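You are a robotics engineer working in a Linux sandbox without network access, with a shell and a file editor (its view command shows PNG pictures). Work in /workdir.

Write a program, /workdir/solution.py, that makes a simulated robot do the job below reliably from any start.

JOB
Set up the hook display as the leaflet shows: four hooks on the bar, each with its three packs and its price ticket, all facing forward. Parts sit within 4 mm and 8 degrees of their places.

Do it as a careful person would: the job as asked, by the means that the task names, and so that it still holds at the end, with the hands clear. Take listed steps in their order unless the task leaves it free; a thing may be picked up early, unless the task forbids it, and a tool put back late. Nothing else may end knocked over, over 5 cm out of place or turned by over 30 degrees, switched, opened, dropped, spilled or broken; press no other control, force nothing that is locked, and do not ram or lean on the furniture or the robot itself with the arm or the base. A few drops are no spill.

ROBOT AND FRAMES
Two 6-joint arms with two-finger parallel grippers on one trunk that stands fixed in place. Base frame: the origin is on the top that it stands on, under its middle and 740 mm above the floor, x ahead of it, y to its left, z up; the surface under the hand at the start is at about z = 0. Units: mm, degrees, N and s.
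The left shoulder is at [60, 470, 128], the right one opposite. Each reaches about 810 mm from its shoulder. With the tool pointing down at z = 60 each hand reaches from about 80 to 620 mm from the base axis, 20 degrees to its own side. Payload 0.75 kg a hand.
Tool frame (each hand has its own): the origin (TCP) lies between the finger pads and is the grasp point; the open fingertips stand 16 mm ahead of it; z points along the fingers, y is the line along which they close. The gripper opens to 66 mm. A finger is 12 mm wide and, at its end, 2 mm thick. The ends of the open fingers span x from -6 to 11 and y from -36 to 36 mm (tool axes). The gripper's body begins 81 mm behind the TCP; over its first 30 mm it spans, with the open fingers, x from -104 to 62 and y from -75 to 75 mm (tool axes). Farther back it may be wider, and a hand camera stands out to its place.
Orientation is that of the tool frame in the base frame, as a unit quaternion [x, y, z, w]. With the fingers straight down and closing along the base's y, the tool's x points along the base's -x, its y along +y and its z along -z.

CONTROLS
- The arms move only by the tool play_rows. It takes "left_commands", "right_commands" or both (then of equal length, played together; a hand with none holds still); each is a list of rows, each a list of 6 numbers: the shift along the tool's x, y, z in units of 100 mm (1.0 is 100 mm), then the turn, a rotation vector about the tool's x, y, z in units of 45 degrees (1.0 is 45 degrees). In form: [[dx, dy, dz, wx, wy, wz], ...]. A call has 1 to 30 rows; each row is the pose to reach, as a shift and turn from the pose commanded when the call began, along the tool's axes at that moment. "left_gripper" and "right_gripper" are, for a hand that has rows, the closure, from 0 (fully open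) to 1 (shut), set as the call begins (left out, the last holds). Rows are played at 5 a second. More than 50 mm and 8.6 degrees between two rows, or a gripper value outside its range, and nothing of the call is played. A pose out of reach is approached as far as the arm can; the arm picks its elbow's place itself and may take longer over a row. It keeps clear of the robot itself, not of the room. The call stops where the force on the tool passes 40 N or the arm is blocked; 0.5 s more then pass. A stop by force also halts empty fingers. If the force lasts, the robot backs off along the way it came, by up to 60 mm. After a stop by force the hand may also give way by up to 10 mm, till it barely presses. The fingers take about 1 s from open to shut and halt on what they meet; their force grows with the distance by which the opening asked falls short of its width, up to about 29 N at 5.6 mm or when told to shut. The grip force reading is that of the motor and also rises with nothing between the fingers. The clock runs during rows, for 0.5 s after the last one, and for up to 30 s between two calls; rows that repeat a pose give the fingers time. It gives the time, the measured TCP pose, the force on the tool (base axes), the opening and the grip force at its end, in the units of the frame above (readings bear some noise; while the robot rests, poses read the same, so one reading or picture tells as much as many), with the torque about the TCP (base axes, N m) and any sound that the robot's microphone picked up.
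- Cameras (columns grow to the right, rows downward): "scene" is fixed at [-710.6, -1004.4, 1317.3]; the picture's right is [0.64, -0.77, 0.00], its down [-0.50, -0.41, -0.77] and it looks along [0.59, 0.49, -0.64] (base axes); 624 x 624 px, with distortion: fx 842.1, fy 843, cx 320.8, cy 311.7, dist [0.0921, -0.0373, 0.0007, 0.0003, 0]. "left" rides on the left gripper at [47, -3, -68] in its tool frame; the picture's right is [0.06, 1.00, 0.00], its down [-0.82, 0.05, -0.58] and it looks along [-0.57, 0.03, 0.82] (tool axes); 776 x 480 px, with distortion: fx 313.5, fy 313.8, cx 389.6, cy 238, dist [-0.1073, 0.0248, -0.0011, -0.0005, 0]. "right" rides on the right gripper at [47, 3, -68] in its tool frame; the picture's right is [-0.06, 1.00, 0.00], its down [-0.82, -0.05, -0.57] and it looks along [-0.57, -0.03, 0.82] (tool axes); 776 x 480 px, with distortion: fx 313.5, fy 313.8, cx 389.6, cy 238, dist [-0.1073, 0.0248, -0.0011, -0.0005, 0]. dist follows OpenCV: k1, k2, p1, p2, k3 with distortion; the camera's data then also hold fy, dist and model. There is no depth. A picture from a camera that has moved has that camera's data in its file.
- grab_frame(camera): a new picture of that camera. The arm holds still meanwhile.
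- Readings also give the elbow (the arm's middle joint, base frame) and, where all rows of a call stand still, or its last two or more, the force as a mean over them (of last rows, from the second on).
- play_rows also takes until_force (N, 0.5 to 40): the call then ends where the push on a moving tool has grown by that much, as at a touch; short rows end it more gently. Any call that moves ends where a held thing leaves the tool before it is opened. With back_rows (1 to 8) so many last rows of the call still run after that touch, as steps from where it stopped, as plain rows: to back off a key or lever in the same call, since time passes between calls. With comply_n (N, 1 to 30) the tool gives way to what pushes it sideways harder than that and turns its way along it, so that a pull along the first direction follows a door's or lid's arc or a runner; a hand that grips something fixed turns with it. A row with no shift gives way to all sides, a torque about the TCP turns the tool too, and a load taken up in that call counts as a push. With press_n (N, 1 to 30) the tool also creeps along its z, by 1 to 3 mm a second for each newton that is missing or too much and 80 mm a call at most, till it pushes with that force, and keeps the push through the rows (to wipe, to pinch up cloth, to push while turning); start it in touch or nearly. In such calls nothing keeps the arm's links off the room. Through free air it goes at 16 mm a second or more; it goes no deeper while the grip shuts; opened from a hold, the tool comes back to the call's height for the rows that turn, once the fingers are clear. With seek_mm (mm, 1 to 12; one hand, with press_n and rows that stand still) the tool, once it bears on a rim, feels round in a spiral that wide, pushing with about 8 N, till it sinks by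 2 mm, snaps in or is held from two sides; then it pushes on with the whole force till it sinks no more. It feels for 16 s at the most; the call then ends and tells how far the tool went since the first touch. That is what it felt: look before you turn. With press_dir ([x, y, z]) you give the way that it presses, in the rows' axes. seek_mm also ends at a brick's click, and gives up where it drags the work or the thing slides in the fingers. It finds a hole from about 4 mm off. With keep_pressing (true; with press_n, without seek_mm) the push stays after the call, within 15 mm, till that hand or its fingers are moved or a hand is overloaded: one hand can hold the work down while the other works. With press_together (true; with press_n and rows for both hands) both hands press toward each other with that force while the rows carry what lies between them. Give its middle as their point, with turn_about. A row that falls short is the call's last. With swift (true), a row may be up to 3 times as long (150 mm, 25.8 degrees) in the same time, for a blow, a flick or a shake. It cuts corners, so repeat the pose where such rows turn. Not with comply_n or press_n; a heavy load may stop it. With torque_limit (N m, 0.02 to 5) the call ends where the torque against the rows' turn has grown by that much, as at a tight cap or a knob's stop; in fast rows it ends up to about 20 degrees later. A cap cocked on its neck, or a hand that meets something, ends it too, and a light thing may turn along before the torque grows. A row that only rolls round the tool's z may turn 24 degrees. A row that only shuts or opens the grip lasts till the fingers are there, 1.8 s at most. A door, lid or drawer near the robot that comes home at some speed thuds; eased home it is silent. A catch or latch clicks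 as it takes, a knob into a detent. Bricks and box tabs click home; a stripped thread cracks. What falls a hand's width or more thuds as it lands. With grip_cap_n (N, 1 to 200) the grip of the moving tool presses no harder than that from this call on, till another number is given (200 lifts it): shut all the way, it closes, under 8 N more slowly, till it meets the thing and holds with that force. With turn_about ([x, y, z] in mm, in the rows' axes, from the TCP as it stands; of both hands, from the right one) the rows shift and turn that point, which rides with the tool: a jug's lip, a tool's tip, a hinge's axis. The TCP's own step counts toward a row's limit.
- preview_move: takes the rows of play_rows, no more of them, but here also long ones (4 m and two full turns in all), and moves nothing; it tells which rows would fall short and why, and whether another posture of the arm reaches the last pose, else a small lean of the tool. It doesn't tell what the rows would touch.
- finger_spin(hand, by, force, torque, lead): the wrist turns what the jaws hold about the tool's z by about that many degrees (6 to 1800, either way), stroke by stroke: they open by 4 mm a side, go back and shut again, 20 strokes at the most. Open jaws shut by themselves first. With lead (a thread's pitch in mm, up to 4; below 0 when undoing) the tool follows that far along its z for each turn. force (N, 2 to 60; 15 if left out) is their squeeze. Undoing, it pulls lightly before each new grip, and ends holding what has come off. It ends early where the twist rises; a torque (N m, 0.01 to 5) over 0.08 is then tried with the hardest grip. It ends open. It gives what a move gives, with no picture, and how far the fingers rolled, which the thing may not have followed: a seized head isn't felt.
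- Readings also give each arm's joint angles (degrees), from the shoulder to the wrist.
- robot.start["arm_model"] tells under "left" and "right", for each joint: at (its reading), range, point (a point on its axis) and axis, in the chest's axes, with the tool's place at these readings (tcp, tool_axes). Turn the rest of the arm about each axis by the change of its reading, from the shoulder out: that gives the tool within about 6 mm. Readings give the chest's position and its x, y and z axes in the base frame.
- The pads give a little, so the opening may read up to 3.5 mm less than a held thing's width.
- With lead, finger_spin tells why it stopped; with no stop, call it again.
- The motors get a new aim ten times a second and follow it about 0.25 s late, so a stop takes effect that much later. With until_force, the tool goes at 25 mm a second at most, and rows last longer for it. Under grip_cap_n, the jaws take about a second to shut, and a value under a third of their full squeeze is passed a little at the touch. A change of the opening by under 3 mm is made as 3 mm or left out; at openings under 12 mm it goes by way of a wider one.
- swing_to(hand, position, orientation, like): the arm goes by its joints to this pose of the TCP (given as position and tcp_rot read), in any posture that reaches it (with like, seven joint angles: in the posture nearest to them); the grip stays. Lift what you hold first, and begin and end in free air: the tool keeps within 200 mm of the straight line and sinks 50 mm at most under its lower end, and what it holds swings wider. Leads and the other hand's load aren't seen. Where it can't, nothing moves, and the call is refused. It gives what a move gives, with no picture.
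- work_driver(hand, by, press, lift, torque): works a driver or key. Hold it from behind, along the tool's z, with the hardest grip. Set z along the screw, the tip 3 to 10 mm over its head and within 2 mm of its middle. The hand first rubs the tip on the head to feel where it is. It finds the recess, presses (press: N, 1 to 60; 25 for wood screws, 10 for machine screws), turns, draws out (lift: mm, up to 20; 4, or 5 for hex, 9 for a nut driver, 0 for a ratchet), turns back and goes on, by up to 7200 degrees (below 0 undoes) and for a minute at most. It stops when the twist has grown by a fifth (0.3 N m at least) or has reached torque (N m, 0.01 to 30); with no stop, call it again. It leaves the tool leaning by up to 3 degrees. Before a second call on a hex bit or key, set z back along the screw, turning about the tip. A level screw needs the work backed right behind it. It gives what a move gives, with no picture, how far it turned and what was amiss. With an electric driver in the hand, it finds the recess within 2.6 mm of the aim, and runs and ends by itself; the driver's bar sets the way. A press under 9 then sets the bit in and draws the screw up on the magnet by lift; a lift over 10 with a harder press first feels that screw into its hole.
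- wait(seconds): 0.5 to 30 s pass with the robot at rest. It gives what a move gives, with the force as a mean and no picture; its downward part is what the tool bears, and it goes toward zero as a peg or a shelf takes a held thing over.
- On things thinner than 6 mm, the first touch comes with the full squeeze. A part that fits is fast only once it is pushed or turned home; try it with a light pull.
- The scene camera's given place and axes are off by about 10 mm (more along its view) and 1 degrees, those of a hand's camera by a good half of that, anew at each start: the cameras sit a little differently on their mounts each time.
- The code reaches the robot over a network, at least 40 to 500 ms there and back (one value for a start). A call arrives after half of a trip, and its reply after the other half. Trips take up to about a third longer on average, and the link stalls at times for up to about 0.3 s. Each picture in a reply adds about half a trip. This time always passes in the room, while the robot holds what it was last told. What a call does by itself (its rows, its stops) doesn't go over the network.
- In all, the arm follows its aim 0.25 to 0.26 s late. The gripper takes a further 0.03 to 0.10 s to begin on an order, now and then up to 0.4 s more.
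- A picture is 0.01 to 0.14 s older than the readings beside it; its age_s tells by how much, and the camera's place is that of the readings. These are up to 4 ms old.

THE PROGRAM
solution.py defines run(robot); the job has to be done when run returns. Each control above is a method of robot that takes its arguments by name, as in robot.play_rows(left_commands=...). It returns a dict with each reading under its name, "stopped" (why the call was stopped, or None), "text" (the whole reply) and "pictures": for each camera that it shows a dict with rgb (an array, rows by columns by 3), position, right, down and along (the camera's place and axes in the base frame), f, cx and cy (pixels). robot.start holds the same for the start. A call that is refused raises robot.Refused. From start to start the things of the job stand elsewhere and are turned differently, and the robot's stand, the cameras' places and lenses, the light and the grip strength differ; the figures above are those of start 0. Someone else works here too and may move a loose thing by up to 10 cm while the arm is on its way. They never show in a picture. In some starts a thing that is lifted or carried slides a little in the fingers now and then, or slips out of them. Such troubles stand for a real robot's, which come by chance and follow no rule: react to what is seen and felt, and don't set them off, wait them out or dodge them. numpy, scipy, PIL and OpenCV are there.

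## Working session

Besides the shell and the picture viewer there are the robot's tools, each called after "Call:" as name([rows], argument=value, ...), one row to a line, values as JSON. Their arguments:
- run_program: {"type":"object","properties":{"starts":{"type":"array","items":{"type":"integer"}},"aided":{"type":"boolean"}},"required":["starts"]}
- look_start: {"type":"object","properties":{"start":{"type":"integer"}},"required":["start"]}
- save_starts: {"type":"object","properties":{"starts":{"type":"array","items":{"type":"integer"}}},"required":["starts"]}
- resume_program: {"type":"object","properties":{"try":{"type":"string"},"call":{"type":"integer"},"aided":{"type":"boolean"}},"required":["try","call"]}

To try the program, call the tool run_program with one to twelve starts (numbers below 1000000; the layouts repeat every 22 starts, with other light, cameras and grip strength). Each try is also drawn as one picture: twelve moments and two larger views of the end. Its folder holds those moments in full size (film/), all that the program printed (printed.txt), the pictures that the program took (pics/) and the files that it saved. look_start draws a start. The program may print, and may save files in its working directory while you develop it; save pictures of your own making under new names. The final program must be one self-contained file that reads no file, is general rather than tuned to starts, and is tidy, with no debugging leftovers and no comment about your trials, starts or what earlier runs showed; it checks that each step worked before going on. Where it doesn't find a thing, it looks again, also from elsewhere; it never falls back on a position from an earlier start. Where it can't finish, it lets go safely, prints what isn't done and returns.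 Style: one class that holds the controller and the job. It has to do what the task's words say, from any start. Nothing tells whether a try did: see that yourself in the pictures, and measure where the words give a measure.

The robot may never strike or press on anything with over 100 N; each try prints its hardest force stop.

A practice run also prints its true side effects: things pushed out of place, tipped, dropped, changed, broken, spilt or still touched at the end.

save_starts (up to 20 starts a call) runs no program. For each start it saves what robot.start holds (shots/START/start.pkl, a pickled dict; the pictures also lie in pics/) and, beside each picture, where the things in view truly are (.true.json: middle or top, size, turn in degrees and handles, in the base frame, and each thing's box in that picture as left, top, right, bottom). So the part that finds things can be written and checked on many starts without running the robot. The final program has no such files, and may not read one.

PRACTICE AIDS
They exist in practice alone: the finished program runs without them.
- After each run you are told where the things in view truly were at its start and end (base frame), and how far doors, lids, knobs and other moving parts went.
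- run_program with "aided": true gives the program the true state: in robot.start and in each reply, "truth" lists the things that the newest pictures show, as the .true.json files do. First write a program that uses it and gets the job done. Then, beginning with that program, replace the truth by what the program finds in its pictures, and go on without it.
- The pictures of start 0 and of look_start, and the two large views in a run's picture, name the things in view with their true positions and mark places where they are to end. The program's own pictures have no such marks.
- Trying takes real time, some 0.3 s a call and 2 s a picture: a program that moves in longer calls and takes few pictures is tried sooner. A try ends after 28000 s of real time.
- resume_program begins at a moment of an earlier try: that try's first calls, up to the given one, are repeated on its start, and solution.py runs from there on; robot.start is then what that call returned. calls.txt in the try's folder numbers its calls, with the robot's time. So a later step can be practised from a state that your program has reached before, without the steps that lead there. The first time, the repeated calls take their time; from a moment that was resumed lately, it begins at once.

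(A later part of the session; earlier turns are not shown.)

```bash
cd /workdir; cat src/d_bench.py
```

```text
# ---------------------------------------------------------------------------------------- bench

class Bench:
    """What the pictures have shown of the table and all that stands on it."""

    def __init__(self, origin, arms, dice):
        self.origin, self.arms, self.dice = origin, arms, dice
        self.stand = Body(STAND, pose(origin))
        self.fixtures, self.leeway = {}, {}
        for name, (shape, offset, leeway) in FIXTURES.items():
            self.fixtures[name] = Body(shape, pose(origin + offset))
            self.leeway[name] = np.array([leeway, leeway, 0.5, 0.1, 0.1, leeway / 5])
        self.fixed = [self.stand, *self.fixtures.values(), Body(WALL, pose(origin)), Body(MAST, np.eye(4))]
        self.fixed += [Body(SOCKET, pose(arm.shoulder * [1, 1, 0])) for arm in arms]
        self.bounds = [Body(NEIGHBOURS, pose(origin))] + [Body(SELF_GUARD, body.pose) for body in self.fixed[-2:]]
        self.display = Body(DISPLAY, pose(origin))
        self.middle = X * (origin[0] - 215)  # where both hands reach well
        self.steps = display_slots(origin)
        self.slots = [slot for step in self.steps for slot in step]
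        self.parts = []
        self.corners = TABLE + origin[:2]
        cells = np.mgrid[tuple(slice(low + 20, high, 25) for low, high in self.corners.T)].reshape(2, -1).T
        cells = np.c_[cells, np.full(len(cells), 20)]
        for body in self.fixed:
            cells = cells[body.shape.distance(apply(inverse(body.pose), cells)) > 3]
        self.cells, self.unseen = cells, np.ones(len(cells))

    @staticmethod
    def find_stand(view, wrist):
        """The stand's origin, or None. Its lean in the picture is put down to a turn of the wrist."""
        found = []
        for x, y in itertools.product(range(350, 501, 50), range(-160, 161, 40)):
            stand = Body(STAND, pose((x, y, 0))).loosen([18, 18, 14, 3, 3, 3])
            share = hunt(view, stand, [stand], tries=1)
            found.append((share * min(view.support(stand)[1] / 350, 1), stand.pose))
            if found[-1][0] > 0.8:
                break
        share, at = max(found, key=lambda entry: entry[0])
        return (wrist + (at[:3, 3] - wrist) @ at[:3, :3]) * [1, 1, 0] if share > 0.55 else None

    def missing(self):
        """The kinds of which too few parts are known for sure."""
        return [kind for kind, count in COUNTS.items() if sum(p.kind is kind and p.trusted for p in self.parts) < count]

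    def loose(self):
        return [part for part in self.parts if not part.placed]

    def covered(self, slot):
        """Whether a part hangs on a slot's hook, or a pack in front of its pack."""
        return any(other.filled and (other.hook is slot or other.hook and other.kind is slot.kind
                                     and other.place[0] < slot.place[0]) for other in self.slots)

    def is_open(self, slot):
        """Whether a slot is empty and can be filled."""
        return not slot.filled and (slot.hook is None or slot.hook.filled and not self.covered(slot))

    def astray(self):
        """The slots whose parts should be set right, first those that make room for the others."""
        slots = [slot for slot in self.slots if slot.filled and slot.adjustments < 3 and slot.astray(self.covered(slot))]
        return sorted(slots, key=lambda slot: np.sign(slot.error()[0]) * slot.nominal[0, 3])

    def doubt_all(self):
        """Has every part looked at once more."""
        for part in self.parts:
            part.doubt_left, part.looks = 0.26, 2

    def things(self, *without):
        """All bodies but the arms, what they hold, and those named."""
        without += tuple(arm.load for arm in self.arms)
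        return [body for body in self.fixed + self.parts if body not in without]

    def obstacles(self, *without):
        """The same, and the spaces that a hand has to stay out of."""
        return self.things(*without) + self.bounds

    def lasting(self, part):
        """The obstacles, other than a part, that cannot be cleared away."""
        return [body for body in self.obstacles(part) if body not in self.parts or body.slot or body.kind.name == 'ticket']

    def beyond(self, part):
        """The space on the other side of the panel, for a part that is close to it."""
        x, y, _ = part.middle - self.origin
        return [Body(SIDES[bool(x > 15)], self.stand.pose)] if abs(x) < 150 and abs(y) < 190 and not part.slot else []

    def on_table(self, points):
        return ((points[..., :2] > self.corners[0] + 5) & (points[..., :2] < self.corners[1] - 5)).all(-1)

    def forget(self, part):
        self.parts.remove(part)
        if part.slot:
            part.slot.part = None
        distance = np.linalg.norm((self.cells - part.middle)[:, :2], axis=1)
        self.unseen = np.maximum(self.unseen, np.exp(-(distance / (150 if part.trusted else 50)) ** 2))

    def study(self, view, arm):
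        """Learns from a picture where the camera and the things are."""
        bodies = self.things()
        for other in self.arms:
            bodies += other.bodies()[-2:] if other is arm else other.bodies()
        self.locate(view, arm, bodies)
        if view.located:
            self.locate_fixtures(view, bodies)
        for other in self.arms:
            if other is not arm and other.load:
                self.watch(view, other)
        for part in sorted(self.parts, key=lambda p: np.linalg.norm(p.middle - view.eye)):
            if part in bodies and not self.review(view, part, bodies):
                self.forget(part)
                bodies.remove(part)
        if self.missing():
            puzzling = self.discover(view, bodies)
            self.unseen *= 1 - self.coverage(view, self.cells, bodies) * np.where(
                view.read(puzzling, view.project(self.cells)[0]), 0.5, 0.97)
        missing = self.missing()
        self.parts = [part for part in self.parts if part.trusted or part.kind in missing]
        if not missing:
            self.unseen[:] = 0.02

    def find_in_hand(self, view, arm):
        """Measures how the load sits between the fingers, where it may have turned or slid down.
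        A ticket that is held by its faces shows only its edge, and so only how its plane lies."""
        own = copy.copy(view)
        own.pose = arm.mount
        bodies = [Body(body.shape, inverse(arm.tool) @ body.pose) for body in self.things()]
        part, grip, best, found = copy.copy(arm.load), arm.grip, 0.4, None
        part.pivot = apply(grip.tool, FINGERTIP - 6 * Z)
        searches = [(0, [2, 0.7, 2, 1.5, 3, 1.5]), (0, [4, 1, 6, 3, 10, 3]), (0, [7, 2, 10, 10, 25, 10])]
        searches += [(slide, [3, 1, 5, 2, 6, 2]) for slide in (12, 22, 32, 42)]
        if part.kind.name == 'ticket' and grip.width < 6:
            searches = [(0, [0.01, 0.5, 0.01, 1, 0.01, 1])]
        for level, (slide, spread) in enumerate(searches):
            for share in (0, 1, 0.5) if grip.hold else (0,):
                if level < 2 or best < 0.75:
                    part.pose = shifted(inverse(between(grip.tool, grip.other, share)), arm.tool[2, :3] * -slide)
                    hunt(own, part.loosen(spread), [part], bodies)
                    share, match = self.judge(own, part, bodies)
                    if share > 0.1 and match - 0.04 * min(level, 2) > best:
                        best, found = match - 0.04 * min(level, 2), part.pose
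        if found is not None:
            part.pose = found
            self.read_print(own, part, bodies)
            grip.tool, arm.load.front, arm.load.seen = inverse(part.pose), part.front, view.number

    def watch(self, view, arm):
        """Measures an arm's load, which may have swung round in the fingers, in a picture that the other hand took."""
        part, bodies = arm.load, self.things() + arm.bodies()[1:]
        before, across, best = part.pose, abs(arm.tool[:3, 1]), 0.58
        slop = 0.5 if view.located and arm.view.located else 3
        if self.judge(view, part, bodies)[0] < 0.3:
            return
        for size, swing in [(1.5, 0)] + [(7, swing) for swing in (0, 25, -25, 50, -50, 75, -75, 100, -100)]:
            spread = np.r_[size * np.sqrt(1 - across ** 2) + slop, 1.5 * size * across + 0.7 + slop / 2]
            trial = copy.copy(part)
            trial.pose = nudged(before, np.r_[0, 0, 0, arm.tool[:3, 1] * swing], apply(arm.tool, FINGERTIP))
            hunt(view, trial.loosen(spread), [trial], bodies)
            share, match = self.judge(view, trial, bodies)
            if share > 0.25 and match - 0.05 * bool(swing) > best:
                best, part.pose, part.seen = match, trial.pose, view.number
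                arm.grip.tool = inverse(part.pose) @ arm.tool
            if best > 0.72:
                break

    def locate(self, view, arm, bodies):
        """Finds the camera's true pose from the stand, if enough of that is in sight."""
        marks = [self.stand] + [self.fixtures[name] for name in ('rail', 'rack') if self.leeway[name][:2].max() < 2]
        if sum(view.support(mark, bodies)[1] for mark in marks) < 70:
            return
        slopes = arm.error_slopes(arm.read)
        spread = np.hypot(1.5 * np.sqrt(np.diag(slopes @ arm.errors.doubt @ slopes.T)), [1.5] * 3 + [0.3] * 3)
        view.pivot = inverse(arm.mount)[:3, 3]
        view.loosen(spread)
        support = hunt(view, view, marks, bodies, tries=2)
        stray = np.linalg.norm(difference(view.pose, view.anchor, view.pivot) / spread)
        view.located = support > 0.55 and stray < 5
        if view.located:
            arm.calibrate(view.pose @ inverse(arm.mount), view.doubt)
        else:
            view.pose = view.anchor
        view.spread = None

    def locate_fixtures(self, view, bodies):
        """Narrows down where the rail, the ticket rack and the leaflet stand."""
        for name, body in self.fixtures.items():
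            leeway, before = self.leeway[name], body.pose
            if leeway[:2].max() > 1.5 and view.support(body, bodies)[1] > 90:
                if hunt(view, body.loosen(leeway), [body], bodies) > 0.7:
                    blur = np.sqrt(np.diag(view.doubt))[:3].max() * np.array([1, 1, 0, 0, 0, 0.2])
                    self.leeway[name] = np.minimum(leeway, 3 * np.sqrt(np.diag(body.doubt)) + blur + 0.3)
                else:
                    body.pose = before
                body.spread = None

    @staticmethod
    def coverage(view, points, bodies):
        """How well a view shows each point: 1 near and in plain sight, 0 hidden."""
        pixels, depth = view.project(points)
        seen = (depth > 40) & (abs(pixels - view.centre) < view.centre * [0.85, 0.88]).all(1)
        worth = np.clip((700 - np.linalg.norm(points - view.eye, axis=1)) / 250, 0, 1) * seen
        seen = worth > 0
        worth[seen] *= ~view.hidden(points[seen], bodies)
        return worth

    @staticmethod
    def judge(view, part, bodies):
        """The share of a part that is in sight, and how well (0 to 1) the picture bears it out.
        One that is known to be there may have lost its colour in a sheen."""
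        kind = part.kind
        facing, seen, pixels = view.sees(part, kind.skin, kind.normals, bodies)
        if seen.sum() < 8:
            return 0.0, 0.0
        points, found = view.agreement(part, bodies)
        support = found.sum() / max(len(found), 1)
        if kind.colour:
            paint = view.read((view.tint if kind.name == 'pack' else view.paint)[kind.colour], pixels)
            expected = np.where(kind.printed & (kind.name == 'pack'), 0.7, 1)
            painted = max(paint[which].sum() / (expected[which].sum() + 0.5) for which in (seen, seen & ~kind.printed))
            strictly = min(support + 0.1, painted + (0.05 if kind.name == 'pack' else 0.45), (support + min(painted, 1)) / 2 + 0.05)
            support = max(strictly, support - 0.2) if part.trusted else strictly
        else:
            head = found[apply(inverse(part.pose), points)[:, 0] > -PLATE - 1]
            support = min(support, (head.sum() + 3) / (len(head) + 3) + 0.15)
        return seen.sum() / facing.sum() * min(len(found) / 25, 1), support

    def review(self, view, part, bodies):
        """Follows a known part in a new picture. False if it is not there any more."""
        distance = np.linalg.norm(part.middle - view.eye)
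        if distance > 650 or view.project(part.middle)[1] < 0:
            return True
        share, _ = self.judge(view, part, bodies)
        if share < (0.08 if distance < 220 and part.nearest == np.inf else 0.3):
            return True
        before, results = part.pose, []
        if part.slot:
            rest = part.slot.rest() @ (HALF_TURN if before[0, 0] < 0 else np.eye(4))
            anchors = [(shifted(rest, (before - rest)[:3, 3] * (part.kind.play[:3] > 1.5)), part.kind.play)]
        else:
            anchors = [(rest, np.array([4, 4, 1.2, 1, 1, 3.5])) for rest in self.rests_near(part)]
        if not anchors or part.slot:
            anchors.append((before, np.array([3, 3, 3, 4, 4, 4])))
        for widely, (anchor, spread) in itertools.product((False, True), anchors):
            if results and max(results)[0] > (0.6 if part.slot else 0.7 if widely else 1):
                break
            part.pose = anchor
            if not widely:
                fit([view], [part.loosen(spread)], bodies, (min(3 + 900 / distance, 9), 4, 2, 2))
            elif share > 0.45 and distance < 500:
                hunt(view, part.loosen(1.7 * spread), [part], bodies)
            else:
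                break
            share, match = self.judge(view, part, bodies)
            results.append((match - 0.05 * widely - 0.06 * (anchor is before), len(results), share, match, part.pose))
        share, match, found = max(results)[2:]
        part.pose, part.spread = before, None
        range_ = distance / max(share, 0.1)
        if match > 0.55:
            if range_ < 1.3 * part.nearest + 60:
                part.pose, part.nearest = found, range_
                part.pose = view.surfaced(part) if part.kind.name == 'ticket' else found
            if part.front < 1 or not part.placed:
                self.read_print(view, part, bodies)
            part.seen = view.number
            part.doubt_left *= 1 - 0.85 * np.clip((match - 0.5) * 4, 0, 1) * np.clip((750 - range_) / 350, 0, 1)
            if part.placed and view.located and range_ < 550:
                part.slot.record(found)
        if not part.trusted and part.slot is None:
            toppled = part.kind.name == 'pack' and part.pose[2, 2] < 0.9  # which fits into the outline of one that stands
            return match > (0.72 if toppled else 0.6) or share < 0.6 or range_ > 1.2 * part.nearest
        if match > 0.4 or share < 0.75 or distance > 450:
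            return True
        if part.slot and part.trusted:
            part.question()
            return True
        return False

    def floor(self, point):
        """The shift from the table up to what lies under a point."""
        rack = self.fixtures['rack']
        return pose(RACK.high * Z * (abs(apply(inverse(rack.pose), point)) < RACK.high)[:2].all())

    def sockets(self):
        return [self.fixtures['rack'].pose @ pose(place) for place in RACK_SOCKETS]

    def rests_near(self, part):
        """The poses that look much like that of a part and in which it would rest on the table or in the rack."""
        ticket = part.kind.name == 'ticket'
        likenesses = [part.pose] + [part.pose @ HEADSTAND] * ticket
        found = [at for socket in self.sockets() for at in (socket, socket @ HALF_TURN)
                 if ticket and any(np.linalg.norm(difference(at, like)) < 14 for like in likenesses)]
        if found:
            return found
        twins = (np.eye(4), HALF_TURN)[:2 if part.kind.colour else 1]
        for like, rest, twin in itertools.product(likenesses, part.kind.rests, twins):
            rest = self.floor(part.middle) @ rest @ twin
            if angle(rest[2, :3], like[2, :3]) < 13 and abs(rest[2, 3] - like[2, 3]) < 10:
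                spin = like[:3, :3] @ rest[:3, :3].T
                at = pose(rotation=turn(Z * bearing(spin[:2, 0] + spin[1::-1, 1] * [1, -1]))) @ rest
                at = shifted(at, difference(like, at, part.shape.middle)[:3] * [1, 1, 0])
                if not any(np.allclose(at, other) for other in found):
                    found.append(at)
        return found

    @staticmethod
    def read_print(view, part, bodies):
        """Tells a part's coloured front from its pale back, and turns its pose round if need be.
        A sheen can make the front pale, and a like part close by can colour the back."""
        kind = part.kind
        if kind.colour is None or any(gap(part.shape, part.pose, body.shape, body.pose, 6) < 6
                                      for body in bodies if body.shape is part.shape and body is not part):
            return
        face = kind.skin[kind.printed]
        inner = kind.printed & ((kind.skin > face.min(0) + 5) & (kind.skin < face.max(0) - 5))[:, 1:].all(1)
        _, seen, pixels = view.sees(part, kind.skin[inner], kind.normals[inner], bodies, 0.05)
        if seen.sum() > 15:
            paint, even = (view.tint, 0.25) if kind.name == 'pack' else (view.paint, 0.12)
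            painted = np.clip(view.read(paint[kind.colour], pixels[seen]).mean() / even - 1, -0.5, 1)
            narrow, wide = sorted(cv2.minAreaRect(pixels[seen].astype(np.float32))[1])
            part.front -= kind.normals[inner][seen][0, 0] * painted * np.clip((narrow - 3) * wide / 600, 0, 2)
        if part.front < 0:
            part.pose, part.front = part.pose @ HALF_TURN, -part.front

    def discover(self, view, bodies):
        """Looks for the missing parts. Returns a mask of what stays unexplained."""
        grid = np.stack(np.meshgrid(*map(np.arange, view.size)), -1)[::4, ::4]
        riders = view.silhouette([(shape, view.pose @ at) for shape, at in view.riders], 5)
        puzzling = np.zeros(view.valid.shape, bool)

        def over_table(level):
            points = view.on_level(grid, level)
            near = self.on_table(points) & (np.linalg.norm(points - view.eye, axis=-1) < 680)
            return cv2.resize(near.astype(np.uint8), tuple(view.size)) > 0

        def covered(which, grow):
            return view.silhouette([(b.shape, b.pose) for b in which], grow)

        self.try_seats(view, bodies)
        for colour in COLOURS:
            kinds = [kind for kind in self.missing() if kind.colour == colour]
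            if kinds:
                twins = [b for b in bodies if isinstance(b, Part) and b.kind.colour == colour]
                mask = (view.paint[colour] & over_table(40) & ~riders & ~covered(twins, 5)
                        & ~covered([self.fixtures['leaflet']], 3))
                puzzling |= self.explain(view, mask, kinds, bodies)
        if HOOKS in self.missing():
            paint = cv2.dilate(np.any(list(view.paint.values()), 0).astype(np.uint8), np.ones((9, 9))) > 0
            mask = ((view.gradients(view.smooth)[2] > 0.45) & view.valid & over_table(0) & ~riders & ~paint
                    & ~covered(bodies, 6))
            puzzling |= self.explain(view, mask, [HOOKS], bodies)
        return cv2.dilate(puzzling.astype(np.uint8), np.ones((15, 15))) > 0

    def admit(self, view, part, bodies):
        share, _ = self.judge(view, part, bodies)
        part.nearest, part.seen = np.linalg.norm(part.middle - view.eye) / share, view.number
        self.read_print(view, part, bodies)
        part.pose = view.surfaced(part)
        self.parts.append(part)
        bodies.append(part)

    def try_seats(self, view, bodies):
        """Looks for missing parts in the sockets of the rack and in the empty slots."""
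        tickets = list(TICKETS.values())
        seats = [(at, tickets, None) for at in self.sockets()]
        for slot in self.slots:
            if slot.part is None and (slot.hook is None or slot.hook.filled):
                seats += [(shifted(slot.rest(), X * by), tickets if slot.kind in tickets else [slot.kind], slot)
                          for by in ((0, -7, 7, -14) if slot.kind.name == 'pack' else (0,))]
        for at, kinds, slot in seats:
            for kind in (kind for kind in kinds if kind in self.missing()):
                part = Part(kind, at)
                if np.linalg.norm(part.middle - view.eye) > 520 or self.judge(view, part, bodies)[0] < 0.6 or \
                        any(np.linalg.norm(part.middle - other.middle) < 15 for other in self.parts):
                    break
                fit([view], [part.loosen([2.5, 2.5, 1, 1, 2, 1.5])], bodies, (6, 4, 2, 2))
                part.spread = None
                if self.judge(view, part, bodies)[1] > 0.68:
                    part.front = 0.5 if slot else 3
                    if slot:
                        part.leave(slot)
                    self.admit(view, part, bodies)

    def explain(self, view, mask, kinds, bodies):
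        """Adds the parts that account for the blobs of a mask. Returns the blobs that are left."""
        count, labels = cv2.connectedComponents(cv2.dilate(mask.astype(np.uint8), np.ones((7, 7))))
        sizes = np.bincount(labels[mask], minlength=count)
        left = np.zeros_like(mask)
        for label in np.argsort(-sizes)[:6]:
            for _ in range(3):
                blob = mask & (labels == label)
                pixels = np.argwhere(blob)[:, ::-1]
                if len(pixels) < 50:
                    break
                scale = (view.on_level(pixels.mean(0), 30) - view.eye) @ view.pose[:3, 2] / view.f
                if len(pixels) * scale ** 2 < 170 if kinds[0].colour else np.ptp(pixels, axis=0).max() * scale < 25:
                    break
                part = self.identify(view, mask, pixels, kinds, bodies)
                if part is None:
                    left |= blob
                    break
                self.admit(view, part, bodies)
                mask = mask & ~view.silhouette([(part.shape, part.pose)], 5)
        return left

    def identify(self, view, mask, pixels, kinds, bodies):
        """The part that best accounts for some pixels of a mask, or None. It is first taken to rest
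        in its usual way, then in another, and at last to lean on something."""
        paint = cv2.GaussianBlur(mask.astype(np.float32), (0, 0), 2)
        near = np.linalg.norm(view.on_level(pixels.mean(0), 30) - view.eye) < 430
        tumbled = Rotation.random(400, rng=self.dice).as_matrix()
        room, floor, found = Room(self.things()), self.floor(view.on_level(pixels.mean(0), RACK.high[2])), []
        for stage, count in enumerate((3000, 6000, 12000)[:2 + near]):
            for kind in kinds:
                rests = kind.rests[(kind.rests[:, 2, :3] @ kind.rests[0, 2, :3] > 0.9) == (stage == 0)]
                if stage == 2:
                    rests = np.array([grounded(kind.shape, rotation) for rotation in tumbled])
                if not len(rests):
                    continue
                guesses = view.guesses(kind, pixels, floor @ rests, paint if kind.colour else None, self.dice, count)
                for at in guesses[:3 + stage]:
                    part = Part(kind, at).loosen([6, 6, 2, 2, 3, 10] if stage < 2 else [10] * 6)
                    fit([view], [part], bodies, (5, 3, 2, 2))
                    part.spread = None
                    share, match = self.judge(view, part, bodies)
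                    outline = view.silhouette([(part.shape, part.pose)], 3)
                    accounted = (mask & outline).sum() / min(len(pixels), outline.sum() * (0.4 if kind.colour else 0.3) + 1)
                    gaps = [distance for distance, body in room.gaps([(part.shape, part.pose)], 6) if body]
                    if (share > (0.55, 0.75, 0.8)[stage] and match > (0.64, 0.68, 0.72)[stage] and accounted > 0.5
                            and self.on_table(part.middle) and min(gaps, default=0) > -7 and (gaps or stage < 2)
                            and all(np.linalg.norm(part.pose[:3, 3] - other.pose[:3, 3]) > 20 for other in self.parts)):
                        found.append((match + 0.3 * (mask & outline).sum() / len(pixels) - 0.04 * stage, match, part))
            if found and max(match for _, match, _ in found) > 0.8:
                break
        return max(found, key=lambda entry: entry[0])[2] if found else None
```

```bash
cd /workdir; cat src/b_arm.py; cat src/b_things.py
```

```text
# ----------------------------------------------------------------------------------------- arms

class Estimate:
    """Unknown numbers that are learnt from linear measurements (a Kalman filter)."""

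    def __init__(self, value, spread):
        self.value, self.doubt = np.array(value, float), np.diag(np.square(spread, dtype=float))

    def learn(self, slopes, measured, noise):
        gain = np.linalg.solve(slopes @ self.doubt @ slopes.T + noise, slopes @ self.doubt).T
        self.value = self.value + gain @ (measured - slopes @ self.value)
        self.doubt = self.doubt - gain @ slopes @ self.doubt


def camera_pose(picture):
    """The pose of a hand's camera, turned so that its picture is upright."""
    axes = np.array([picture['right'], picture['down'], picture['along']]).T * [-1, -1, 1]
    return pose(picture['position'], Rotation.from_matrix(axes).as_matrix())


class Arm:
    """What is known of one arm: kinematics, errors of its readings, friction, camera and load.

    Its joints are waist, shoulder, elbow, forearm roll, wrist pitch and wrist roll.
    """

    def __init__(self, name, start):
        model = start['arm_model'][name]
        chest = np.array(start['chest position'])
        self.name = name
        self.shoulder, elbow, wrist = np.array(model['point'])[[1, 3, 5]] + chest
        self.side = np.sign(self.shoulder[1])
        self.upper, self.fore = np.linalg.norm(elbow - self.shoulder), np.linalg.norm(wrist - elbow)
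        self.hand = np.linalg.norm(model['tcp'] + chest - wrist)
        self.note(start)
        crook = self.angles[1] - model['at'][1]
        self.limits = (np.array(model['range'], float)[[0, 1, 3, 4, 5, 6]] + [11, -11]
                       + np.array([0, crook, -crook, 0, 0, 0])[:, None])
        self.limits[1, 1] += 8
        self.limits[2, 0], self.limits[4, 0] = 15, 14
        self.errors = Estimate(np.zeros(21), [1, 1, 1.5, 3, 3, 3, 0.5, 0.5, 0.5,
                                              3, 3, 3, 0.6, 0.6, 0.6, 7, 7, 3, 0.3, 0.3, 0.3])
        self.residue = np.zeros(6), np.zeros(6)
        self.lag = Estimate(np.r_[np.zeros(6), 0, 1, 0.5, 0.5, 0.2, 0, 0.28, 0.18, 0.4, 0.1, 0.1, 0.27,
                                  0, 0.44, 0, 0.1, 0, 0, np.zeros(6)],
                            np.repeat([0.15, 0.2, 0.08, 0.05, 0], 6))
        self.lose_aim()
        self.stated_mount = inverse(self.read) @ camera_pose(start['pictures'][name])
        self.mount = self.stated_mount
        self.gains = View(start['pictures'][name]).white_balance()
        self.parked = self.joints(pose((260, self.side * 480, 330), pointing(0, 10)))
        self.away = False  # from that parking place
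        self.view = None  # its latest picture
        self.load, self.grip = None, None  # the part that it holds, and how

    def note(self, reply):
        self.read = pose(reply[self.name + '_position'],
                         Rotation.from_quat(reply[self.name + '_tcp_rot']).as_matrix())
        self.width = reply[self.name + '_gripper_width']

    def joints(self, tool):
        """Joint angles with the elbow up and the wrist bent down; out of reach, a straight arm."""
        wrist = tool[:3, 3] - tool[:3, 2] * self.hand - self.shoulder
        cosine = (wrist @ wrist - self.upper ** 2 - self.fore ** 2) / (2 * self.upper * self.fore)
        bend = math.acos(min(max(cosine, -1), 1))
        waist = math.atan2(wrist[1], wrist[0])
        lean = (math.atan2(math.hypot(wrist[0], wrist[1]), wrist[2])
                - math.atan2(self.fore * math.sin(bend), self.upper + self.fore * math.cos(bend)))
        cw, sw, cp, sp = math.cos(waist), math.sin(waist), math.cos(lean + bend), math.sin(lean + bend)
        local = np.array([[cp * cw, cp * sw, -sp], [-sw, cw, 0], [sp * cw, sp * sw, cp]]) @ tool[:3, :3]
        return np.degrees([waist, lean, bend, math.atan2(local[1, 2], local[0, 2]),
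                           math.acos(min(max(local[2, 2], -1), 1)), math.atan2(local[2, 1], -local[2, 0])])

    def frames(self, joints):
        """The pose of each link, at its near end, and that of the tool."""
        frames, at = [], pose(self.shoulder)
        for axis, by, length in zip(JOINT_AXES, joints, (0, self.upper, self.fore, 0, self.hand, 0)):
            frames.append(at @ pose(rotation=turn(axis * by)))
            at = shifted(frames[-1], frames[-1][:3, 2] * length)
        return np.array(frames)

    def slack(self, joints):
        """Degrees to the nearest end of a joint's range."""
        return min((joints - self.limits[:, 0]).min(), (self.limits[:, 1] - joints).min())

    def levers(self, joints):
        """How the tool moves for a degree of each joint, and a measure of each joint's load."""
        frames = self.frames(joints)
        points, axes = frames[:, :3, 3], np.einsum('kij,kj->ki', frames[:, :3, :3], JOINT_AXES)
        masses = np.array([(points[1] + points[2]) / 2, (points[2] + points[4]) / 2, (points[4] + points[5]) / 2])
        carried = np.array([[1, 1, 1], [1, 1, 1], [0, 1, 1], [0, 0, 1], [0, 0, 1], [0, 0, 0]])
        moments = np.cross(carried @ masses - carried.sum(1)[:, None] * points, -Z)
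        return (np.vstack([np.radians(np.cross(axes, points[5] - points)).T, axes.T]),
                (moments * axes).sum(1) / [800, 800, 400, 100, 100, 100])

    def error_slopes(self, read):
        """How joint offsets, sag, and offsets of tool and base would move the tool."""
        levers, loads = self.levers(self.joints(read))
        return np.hstack([levers, (levers * loads)[:, [1, 2, 4]], np.kron(np.eye(2), read[:3, :3]),
                          leverage(read[:3, 3] - self.shoulder)])

    def error(self, read):
        joints, rest = self.residue
        fading = np.exp(-np.sum((self.joints(read) - joints) ** 2) / (2 * 35 ** 2))
        return self.error_slopes(read) @ self.errors.value + rest * fading

    def truly(self, read):
        return nudged(read, self.error(read), read[:3, 3])

    def reading_for(self, tool):
        read = tool
        for _ in range(3):
            read = nudged(tool, -self.error(read), tool[:3, 3])
        return read

    @property
    def tool(self):
        return self.truly(self.read)

    @property
    def angles(self):
        return self.joints(self.read)

    def calibrate(self, tool, doubt):
        """Learns from the tool's true pose, as a picture showed it."""
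        slopes, measured = self.error_slopes(self.read), difference(tool, self.read)
        self.errors.learn(slopes, measured, 4 * doubt + np.diag([0.8] * 3 + [0.15] * 3) ** 2)
        self.residue = self.angles, measured - slopes @ self.errors.value

    def lag_slopes(self, joints, ways):
        """Terms of the angle between each joint and its command after a move these ways: offset,
        sag, friction, and friction under load."""
        loads = self.levers(joints)[1]
        return np.hstack([np.diag(term) for term in (np.ones(6), loads, -ways, -ways * abs(loads))])

    def command(self, joints, ways):
        """The pose to command so that the joints, in spite of sag and friction, get there."""
        return self.frames(joints - self.lag_slopes(joints, ways) @ self.lag.value[:-6])[5]

    def learn_lag(self, ways):
        """Learns those terms from where a move ended, and the error of the commanded pose as tracked here."""
        joints = self.angles
        levers, surprise = self.levers(joints)[0], difference(self.command(joints, ways), self.aim)
        slopes = np.hstack([levers @ self.lag_slopes(joints, ways), leverage(self.read[:3, 3] - self.aim_pivot)])
        rounding = np.diag([0.3] * 3 + [0.06] * 3) ** 2
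        stray = levers.T @ np.linalg.solve(levers @ levers.T + 20 * rounding, surprise)
        noise = np.where(ways != 0, 0.18, 0.8) ** 2 * (1 + (stray / 0.5) ** 2)
        self.lag.doubt[:6, :6] += np.eye(6) * 0.02 ** 2
        self.lag.learn(slopes, slopes @ self.lag.value + surprise, levers * noise @ levers.T + rounding)
        self.aim = nudged(self.aim, self.lag.value[-6:], self.aim_pivot)
        self.lag.value[-6:] = 0

    def lose_aim(self):
        """Guesses the commanded pose anew, as at the start or after a call was cut short."""
        self.aim_pivot = self.read[:3, 3]
        self.lag.doubt[-6:], self.lag.doubt[:, -6:] = 0, 0
        self.lag.doubt[-6:, -6:] = np.diag([4, 4, 5, 0.7, 0.7, 0.5]) ** 2
        self.aim = self.command(self.angles, np.zeros(6))

    def reach(self, tool, slack=-1.0):
        """The joint readings that bring the tool truly to a pose, or None."""
        joints = self.joints(self.reading_for(tool))
        return joints if self.slack(joints) >= slack else None

    def links(self, tool, width):
        """The shapes of the fingers and of the hand, then of the four links behind it, with their poses."""
        return hand(tool, width) + list(zip((WRIST, CUFF, FOREARM, UPPER_ARM), self.frames(self.joints(tool))[4:0:-1]))

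    def laden(self, joints):
        """The same at some joint readings, with the fingers as they are now, led by the load."""
        tool = self.truly(self.frames(joints)[5])
        load = [(self.load.shape, tool @ inverse(self.grip.tool))] if self.load else []
        return load + self.links(tool, self.width)

    def riders(self):
        """What the camera sees of its own hand, with poses in the camera's frame."""
        return [(shape, inverse(self.mount) @ at) for shape, at in fingers(self.width) + [(YOKE, np.eye(4))]]

    def bodies(self):
        return [Body(*link) for link in self.laden(self.angles)]


# --------------------------------------------------------------------------------------- things

COLOURS = ('green', 'blue', 'red', 'yellow')  # from left to right on the leaflet
NOTCHES = (135, 45, -45, -135)  # along the bar, from its middle
PACK_SIZES = {'green': (50, 104), 'blue': (46, 124), 'red': (44, 134), 'yellow': (48, 114)}
HUES = {  # middle and span of the hue; least saturation where it is vivid, and where it has a sheen
    'green': (85, 24, 0.33, 0.24), 'blue': (213, 16, 0.23, 0.19),
    'red': (5, 16, 0.33, 0.24), 'yellow': (45, 11, 0.5, 0.3)}
TABLE_COLOUR = np.array([0.89, 1, 0.95])  # red, green and blue
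PACK_PLACES = (17, 45, 73)  # of each pack's middle, in front of its hook's plate
HALF_TURN = pose(rotation=turn(Z * 180))
HEADSTAND = pose(Z * 33, turn(X * 180))  # of a ticket: its card stays where it is
TOLERANCE = (4, 8)  # mm and degrees
BAR_TOP = 205.0
FIRM = 2  # grips that cost less than this are good enough to fit a part
HEADROOM = 150.0  # no loose thing is as tall as this
HANG = 21.3  # from the middle of the prong down to the carton that hangs on it
PLATE = 8.2  # from the middle of a hook's head to its front
PRONG = np.array([(-PLATE, 0, -17.2), (-96.7, 0, -14.3), (-108.3, 0, -9.6)])  # root, bend and tip


def on_prong(ahead):
    """The middle of the prong, so far in front of the plate."""
    return PRONG[0] + unit(PRONG[1] - PRONG[0]) * ahead


def stand_shape():
    """Origin: on the table under the middle of the bar."""
    top = BAR_TOP
    solids = [prism([(-5, 173), (5, 173), (5, top - 3), (2.5, top), (-2.5, top), (-5, top - 3)], 1, -190.5, 190.5),
              block((13, 18), (-190.5, 190.5), (2.5, 182.4))]
    for s in (1, -1):
        solids += [block((-9.7, 20), (s * 190.5, s * 205.5), (2.5, 208.1)),
                   block((-135.5, 35.4), (s * 183, s * 213.6), (0, 2.5))]
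        solids += [prism([(y + s * 16.9, top), (y + s * 24, top), (y + s * 21.5, top + 4.9),
                          (y + s * 19.4, top + 4.9)], 0, -5, 5) for y in NOTCHES]
    return Shape(solids, 1.0, may_graze=True)


def rail_shape():
    solids = [block((-5, 5), (-120.5, 120.5), (43, 71.8))]
    for s in (1, -1):
        solids += [block((-7.7, 7.7), (s * 120.5, s * 129.6), (2.5, 78)),
                   block((-30.3, 30.3), (s * 112.8, s * 137.1), (0, 2.5))]
    return Shape(solids, 1.5, may_graze=True)


def leaflet_shape():
    """Origin: the middle of its lower edge. Only its front is used to find it."""
    shape = Shape([prism([(0, 2), (190, 0), (152, 264)], 1, -215, 215)], 1.5)
    shape.real &= shape.points @ (264, 0, -152) < 1
    return shape


def hook_shape():
    """Origin: the middle of the seat that rests on the bar."""
    wide = (-15, 15)
    return Shape([block((-PLATE, -5.5), wide, (-30, 0)),
                  prism([(5.5, 0), (PLATE, 0), (PLATE, -16.2), (7.3, -16.2), (5.5, -13.7)], 1, *wide),
                  block((-PLATE, -2), wide, (0, 16)), block((2, PLATE), wide, (0, 16)),
                  block((-2, 2), (10.7, 15), (0, 16)), block((-2, 2), (-15, -10.7), (0, 16)),
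                  block((-2, 2), (-10.7, 10.7), (0, 2)),
                  rod(PRONG[0], PRONG[1] - X / 2, 2.5), rod(PRONG[1], PRONG[2], 2.5)], 0.7)


def pack_shape(width, height):
    """Origin: the middle of the carton's top, where the tab with the hole stands."""
    solids = [block((-13, 13), (-width / 2, width / 2), (32.3 - height, 0)), block((-1, 1), (-8, 8), (0, 6))]
    for s in (1, -1):
        solids += [block((-1, 1), (s * 8, s * (width / 2 - 2)), (0, 32.3)),
                   prism([(0, 25), (s * 8, 17), (s * 8, 32.3), (0, 32.3)], 0, -1, 1)]
    return Shape(solids, 0.8)


def ticket_shape():
    """Origin: the middle of the card's lower edge, where the stem begins."""
    return Shape([block((-1.5, 1.5), (-31, 31), (0, 33)), block((-1.5, 1.5), (-10, 10), (-13, 0))], 0.7)


def finger_shape(side):
    """One finger in tool axes, with its pad at y = 0."""
    rings = np.array([[(-2.5, 0, 16), (7.5, 0, 16), (7.5, 1.5, 16), (-2.5, 1.5, 16)],
                      [(-14.8, 3.4, -18.5), (14.1, 3.8, -18.5), (14.4, 16.9, -18.5), (-14.8, 16.9, -18.5)],
                      [(-28, 6, -54), (28, 5, -54), (28, 26, -54), (-28, 26, -54)],
                      [(-24, 6, -81), (24, 5, -81), (24, 28, -81), (-24, 28, -81)]]) * [1, side, 1]
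    shape = Shape([Solid(a, b) for a, b in zip(rings, rings[1:])], 0.5, may_graze=True)
    shape.real &= shape.points[:, 2] > -17
    return shape


def fingers(width):
    return [(FINGERS[side], pose(Y * side * width / 2)) for side in (1, -1)]


def hand(tool, width):
    return [(shape, tool @ at) for shape, at in fingers(width)] + [(HAND, tool)]


STAND, HOOK = stand_shape(), hook_shape()
RACK = Shape([block((-50, 50), (-85, 85), (0, 15.7))], 1, may_graze=True)
FIXTURES = {  # each with the place, from the stand, near which it is looked for, and how widely
    'rail': (rail_shape(), (50, 385, 0), 6), 'rack': (RACK, (5, -365, 0), 6),
    'leaflet': (leaflet_shape(), (85, -410, 0), 18)}
RACK_SOCKETS = [(x, y, 17) for x in (-28, 28) for y in (-48, 48)]
TABLE = np.array([(-500, -650), (300, 650)])  # its corners, from the stand
DISPLAY = Shape([block((-112, 10), (-162, 162), (60, 225))], 4)  # the space that hooks and packs will fill
SIDES = [Shape([block(x, (-190, 190), (0, 182))], 8) for x in ((13, 150), (-120, 18))]  # the panel and what is beyond it
WALL = Shape([block((300, 340), (-900, 900), (0, 700))], 50)
MAST = Shape([rod((-10, 0, 0), (-10, 0, 95), 58), rod((0, 0, 80), (-170, 0, 640), 42)], 6)
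SOCKET = Shape([rod((0, 0, 0), (0, 0, 14), 112), rod((0, 0, 0), (0, 0, 170), 74),
                block((-190, 0), (-70, 70), (0, 60))], 6)
SELF_GUARD = Shape([rod((0, 0, 0), (0, 0, 90), 118)], 6)  # where the robot does not let its own hand go
NEIGHBOURS = Shape([block((-420, 300), y, (0, z)) for y, z in (((655, 700), 45), ((695, 1100), 130),
                                                               ((-800, -655), 30), ((-1100, -800), 300))], 25)
FINGERTIP = np.array([2.5, 0, 16])  # its middle, in tool axes
FINGERS = {side: finger_shape(side) for side in (1, -1)}
YOKE = Shape([block((-26, 26), (-77, 77), (-108, -80))], 4)
HAND = Shape(YOKE.solids + [block((-40, 38), (-28, 28), (-100, -81)), block((36, 66), (-15, 15), (-96, -63)),
                            block((-107, -36), (-26, 26), (-146, -96)), block((-41, 22), (-28, 28), (-140, -100))], 4)
SQUARE = np.array([(-1, -1, 1), (1, -1, 1), (1, 1, 1), (-1, 1, 1)])
SPINE = Shape([block((-3, 3), (-3, 3), (-200, 10))], 4)  # the hand's middle line
WRIST = Shape([block((-41, 19), (-30, 30), (22, 62)), block((-20, 20), (-32, 32), (-26, 22))], 4)
CUFF = Shape([block((-23, 23), (-43, 27), (-113, -42)), block((-22, 22), (-28, 28), (-42, 20))], 4)
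FOREARM = Shape([Solid(SQUARE * (32, 42, 40), SQUARE * (19, 19, 195)), block((-32, 32), (-42, 42), (-30, 40))], 4)
UPPER_ARM = Shape([rod((0, 0, 140), (0, 0, 320), 42)], 8)


class Grip:
    """A way to hold a part: the tool's pose in the part's frame, and the width between the pads.
    Fingers that meet the part askew may turn it square as they close, which gives the other pose."""

    def __init__(self, tip, axes, width, cost, skew=(0, 0, 0), hold=None, shares=None):
        self.hold, self.shares = hold, shares  # what it was made from, unless it is a usual one
        self.tool = pose(tip - axes @ FINGERTIP, axes)
        self.other = nudged(self.tool, np.r_[0, 0, 0, skew], tip)
        self.skew, self.cost = np.linalg.norm(skew), cost
        slant = math.radians(min(self.skew, 60))
        self.width = width / math.cos(slant) + 14 * math.tan(slant)
        self.opening = min(self.width + (22 if cost < FIRM else 13), 66)
        self.least = max(width - 4.5, 0.3 * width)  # below this reading the fingers are empty

    def suits(self, other):
        """Whether one hand can hold the part in this way while the other holds it in that."""
        room = Room([Body(*link) for link in hand(shifted(self.tool, Z * 1000), self.opening)])
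        return room.clear(hand(shifted(other.tool, Z * 1000), other.opening), 9)

    def closed(self, miss, width):
        """The grip as it is once the fingers, which missed their aim a little, have shut to a width."""
        grip = copy.copy(self)
        if width < (self.least + self.width) / 2:
            grip.tool, grip.other = self.other, self.tool
        grip.tool, grip.width = grip.tool @ inverse(pose(miss[:3, 3] * [1, 0, 1], turn(turn_of(miss) * Y))), width
        return grip

    def slid(self, width):
        """The grip once the part has slid so far that the fingers hold a narrower piece of it."""
        grip = copy.copy(self)
        grip.width, grip.least, grip.cost = width, max(width - 3, 0.3 * width), FIRM
        return grip


def fan(centre, depth, closing, width, cost, angles, straight=-Z):
    """Grips that close along one axis and come from several directions, the camera either side."""
    grips = []
    for a, side in itertools.product(angles, (1, -1)):
        approach = turn(closing * -a) @ straight
        axes = np.array([np.cross(closing * side, approach), closing * side, approach]).T
        grips.append(Grip(centre + approach * depth, axes, width, cost + 0.2 * (side < 0) + min(abs(a - 10), 90) / 60))
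    return grips


class Hold(collections.namedtuple('Hold', 'low high normal width skew')):
    """Two opposite faces, or a rod along x if there is no normal, that fingers can pinch: the box
    where their tips may be, and how far askew they may come."""

    def grip(self, shares, axes):
        closing = axes[:, 1]
        if self.normal is None:
            tip, normal = self.low + (self.high - self.low) * shares[0] + 4 * axes[:, 2], unit(closing * [0, 1, 1])
        else:
            tip, normal = self.low + np.subtract(self.high, self.low) * shares, self.normal * np.sign(closing @ self.normal)
        skew = angle(closing, normal)
        return Grip(tip, axes, self.width, FIRM + 0.7 + (skew / 27) ** 2, unit(np.cross(closing, normal)) * skew, self, shares)


class Kind:
    """A kind of part: its looks, the ways it rests (the usual first) and the ways to hold it, the point
    of it that matters in fitting it, and the play (mm and degrees) that it has once it is fitted."""

    def __init__(self, name, colour, shape, rests, grips, holds, *, squeezes, point, play):
        self.name, self.colour, self.shape, self.holds = name, colour, shape, holds
        self.squeezes, self.point, self.play = squeezes, np.array(point, float), np.array(play)
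        self.rests = np.array([grounded(shape, turn(Y * pitch) @ turn(X * roll)) for roll, pitch in rests])
        self.skin, self.normals = shape.skin(500)
        self.printed = np.zeros(len(self.skin), bool)
        real = np.flatnonzero(shape.real)
        self.sample = real[np.argsort(shape.rank[real])[:300 if colour is None else 130]]
        room = Room([Body(shape, pose(Z * 1000))])
        self.grips = [grip for grip in grips if room.clear(hand(shifted(grip.tool, Z * 1000), grip.opening), 4)]
        self.firm = [grip for grip in self.grips if grip.cost < FIRM]

    def squeeze(self, grip):
        """How hard the fingers may press: one force for a thin wall, one for anything else."""
        return self.squeezes[bool(grip.width > 6)]

    def __str__(self):
        return ' '.join(filter(None, (self.colour, self.name)))


def hook_kind():
    around = range(-180, 180, 15)
    grips = (fan((0, 0, 12), 5.5, Y, 30, 0, range(-20, 56, 5)) + fan((0, 0, 5), 3, Y, 30, 0.5, around)
             + fan((0, 0, 6), 5, X, 2 * PLATE, 1, around))
    for a in range(0, 360, 30):
        grips += fan(on_prong(30), 6, turn(X * a) @ Y, 5.2, 2.5, (-30, 0, 30), turn(X * a) @ -Z)
    holds = [Hold((-3, 0, -9), (3, 0, 9), Y, 30, 14), Hold((0, -7, -9), (0, 7, 9), X, 2 * PLATE, 40),
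             Hold(on_prong(12), PRONG[1], None, 5.2, 55), Hold(PRONG[1], PRONG[1:].mean(0), None, 5.2, 45)]
    return Kind('hook', None, HOOK, [(0, -8.7), (0, 0), (90, 0), (-90, 0), (180, -13), (0, 48), (0, 90)], grips, holds,
                squeezes=(200, 200), point=(0, 0, -12), play=(0.5, 2, 0.2, 0.3, 0.8, 1))


def pack_kind(colour):
    width, height = PACK_SIZES[colour]
    around, half = range(-120, 121, 15), width / 2
    grips = (fan((0, 0, -6), 8, Y, width, 0.3, range(-40, 41, 5)) + fan((0, 0, -16), 6, Y, width, 0, around)
             + fan((0, 0, -14), 8, X, 26, 1, around))
    for side in (1, -1):
        grips += fan((0, side * (half - 9), 26), 7, X, 2, 3, range(-60, 61, 15))
        grips += fan((0, side * (half - 10), -16), 6, X, 26, 1.2, [side * a for a in range(45, 121, 15)])
    holds = [Hold((0, 9 - half, 8), (0, half - 9, 25), X, 2, 52), Hold((-5, 0, 42 - height), (5, 0, -9), Y, width, 12),
             Hold((0, 13 - half, 42 - height), (0, half - 13, -9), X, 26, 25)]
    kind = Kind('pack', colour, pack_shape(width, height), [(0, 0), (0, 90), (90, 0)], grips, holds,
                squeezes=(18, 12), point=Z * HANG, play=(3, 2, 0.6, 2, 0.6, 2))
    kind.printed = (abs(kind.normals[:, 0]) > 0.9) & (kind.skin[:, 2] < 0)
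    return kind


def ticket_kind(colour):
    grips = [grip for y in (0, -17, 17) for grip in fan((0, y, 17), 8, X, 3, abs(y) / 40, range(-60, 61, 10))]
    for y, side, a in itertools.product((-22, 22), (1, -1), range(-60, 61, 15)):
        depth = (1.3 - 5 * abs(math.sin(math.radians(a)))) / math.cos(math.radians(a))
        grips += fan((0, y, 16.5), depth, Z, 33, 3 + abs(a) / 40, [a], X * side)
    for side in (1, -1):
        grips += fan((0, side * 21, 13), 6, X, 3, 2.5, range(side * 90, side * 226, side * 15))
    holds = [Hold((0, -24, 6), (0, 24, 27), X, 3, 15)]
    kind = Kind('ticket', colour, ticket_shape(), [(0, 90), (0, 0), (90, 0), (180, 0)], grips, holds,
                squeezes=(200, 7), point=(0, 0, -13), play=(0.6, 1.5, 0.4, 0.6, 2, 2))
    kind.printed = (abs(kind.normals[:, 0]) > 0.9) & (kind.skin[:, 2] > 0)
    return kind


HOOKS = hook_kind()
PACKS = {colour: pack_kind(colour) for colour in COLOURS}
TICKETS = {colour: ticket_kind(colour) for colour in COLOURS}
COUNTS = {HOOKS: 4, **{kind: 3 for kind in PACKS.values()}, **{kind: 1 for kind in TICKETS.values()}}


class Part(Body):
    """A hook, pack or ticket."""

    def __init__(self, kind, at):
        super().__init__(kind.shape, at)
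        self.kind = kind
        self.slot = None  # its place on the display, once it is there
        self.front = 0.0  # evidence that the printed front is where its pose says
        self.nearest = np.inf  # distance of the picture that its pose comes from
        self.seen = -1  # number of the last picture that showed it
        self.doubt_left = 1.0  # falls as pictures bear it out
        self.reachable = False  # known to stay within reach while the display fills
        self.grips = []  # those found for where it is now, beyond the usual ones
        self.snags = []  # grips that failed there
        self.allowance = 0  # how much less room than usual the arm has to do with there
        self.looks, self.moves, self.searches, self.failures = 0, 0, 0, 0

    def surroundings(self):
        """Some points just off its surface."""
        return apply(self.pose, (self.kind.skin + 2 * self.kind.normals)[::len(self.kind.skin) // 12])

    def shows_face(self, camera, least=0.35):
        """Whether a camera at some pose sees its front or back, rather than its edge."""
        return abs(unit(camera[:3, 3] - self.middle) @ self.pose[:3, 0]) > least

    def leave(self, slot):
        """Notes that it was put down, in a slot or on the table."""
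        self.slot, self.nearest, self.reachable = slot, np.inf, False
        self.grips, self.snags, self.searches, self.allowance = [], [], 0, 0
        self.moves += 1
        if slot:
            slot.part = self
            slot.sightings.clear()

    def question(self):
        """Has it looked at again before it is believed."""
        self.doubt_left, self.looks = 0.5, 0

    def misgiving(self, grip):
        """What a grip costs for being like those that failed."""
        return sum(3 * max((np.sum(grip.tool[:3, :3] * snag.tool[:3, :3]) - 1) / 2, 0) ** 8 for snag in self.snags)

    @property
    def placed(self):
        return self.slot is not None and self.slot.kind is self.kind and self.pose[0, 0] > 0

    @property
    def trusted(self):
        return self.doubt_left < 0.25 or self.looks > 4

    @property
    def unsure(self):
        return not self.trusted or self.kind.colour is not None and self.front < 0.6 and self.looks < 4


class Slot:
    """A place on the display. Those of packs and tickets belong to that of a hook."""

    def __init__(self, kind, place, name, hook=None):
        self.kind, self.name, self.hook = kind, name, hook
        self.place = np.array(place, float)  # for a hook on the table, else on the hook
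        self.part = None
        self.sightings = collections.deque(maxlen=5)  # the part's poses in the latest good pictures
        self.failures, self.adjustments = 0, 0

    @property
    def filled(self):
        return self.part is not None and self.part.placed

    @property
    def nominal(self):
        return pose(self.place + (self.hook.place if self.hook else 0))

    def rest(self):
        """The pose in which its part comes to rest, on its hook as that now hangs."""
        if self.hook is None:
            return pose(self.place + (-0.4, 0, 0), turn(Y * -1.9))
        at = (self.hook.part.pose if self.hook.part else self.hook.rest()) @ pose(self.place)
        return pose(np.r_[self.nominal[0, 3], at[1:3, 3]]) if self.kind.name == 'pack' else at

    def way(self):
        """The poses that a part passes on its way in."""
        if self.hook is None:
            return [pose(self.place + step) for step in ((-24, 0, 25), (-0.5, 0, 22), (0, 0, 0))]
        if self.kind.name == 'ticket':
            return [self.rest() @ pose(Z * rise) for rise in (30, 18, 0)]
        tip, bend = apply(self.hook.part.pose if self.hook.part else self.hook.rest(), [PRONG[2], PRONG[1]])
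        end = self.rest()[:3, 3]
        return [pose(point) for point in (tip - (20, 0, 13), tip - Z * 13, bend - Z * 14, end + Z * 6, end + Z * 2)]

    def record(self, at):
        """Notes a pose in which its part was seen. One unlike those before calls for more looks."""
        self.sightings.append(at)
        if np.linalg.norm((difference(at, self.nominal, self.kind.shape.middle) - self.error())[:3]) > 3.5:
            self.part.question()

    def error(self):
        """Shift and turn of its part from where it belongs, as the latest pictures agree on it."""
        return np.median([difference(at, self.nominal, self.kind.shape.middle)
                          for at in self.sightings or [self.part.pose]], axis=0)

    @property
    def done(self):
        return self.filled and (np.linalg.norm(self.error().reshape(2, 3), axis=1) < TOLERANCE).all()

    def astray(self, covered):
        """Whether its part should be set right. Until it is covered by what comes after it, that
        is so when it is near the limits; a hook has to leave most of the tolerance to its packs."""
        error = self.error()
        if self.kind is HOOKS:
            return error[2] > 1 or not covered and abs(error[1]) > 1.1
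        if self.kind.name == 'pack':
            return abs(error[0]) > (2.7 if covered else 1.8) or abs(error[5]) > TOLERANCE[1] - 1
        return error[2] > 3 or np.linalg.norm(error[3:]) > TOLERANCE[1] - 0.5


def display_slots(origin):
    """All places in the leaflet's steps: hooks, three rounds of packs, tickets."""
    hooks = [Slot(HOOKS, origin + (0, y, BAR_TOP), f'hook {k + 1}') for k, y in enumerate(NOTCHES)]
    steps = [[Slot(PACKS[colour], on_prong(ahead) - Z * HANG, f'{colour} pack {k + 1}', hook)
              for colour, hook in zip(COLOURS, hooks)] for k, ahead in enumerate(PACK_PLACES)]
    tickets = [Slot(TICKETS[colour], (0, 0, 16), f'{colour} ticket', hook) for colour, hook in zip(COLOURS, hooks)]
    return [hooks] + steps + [tickets]
```

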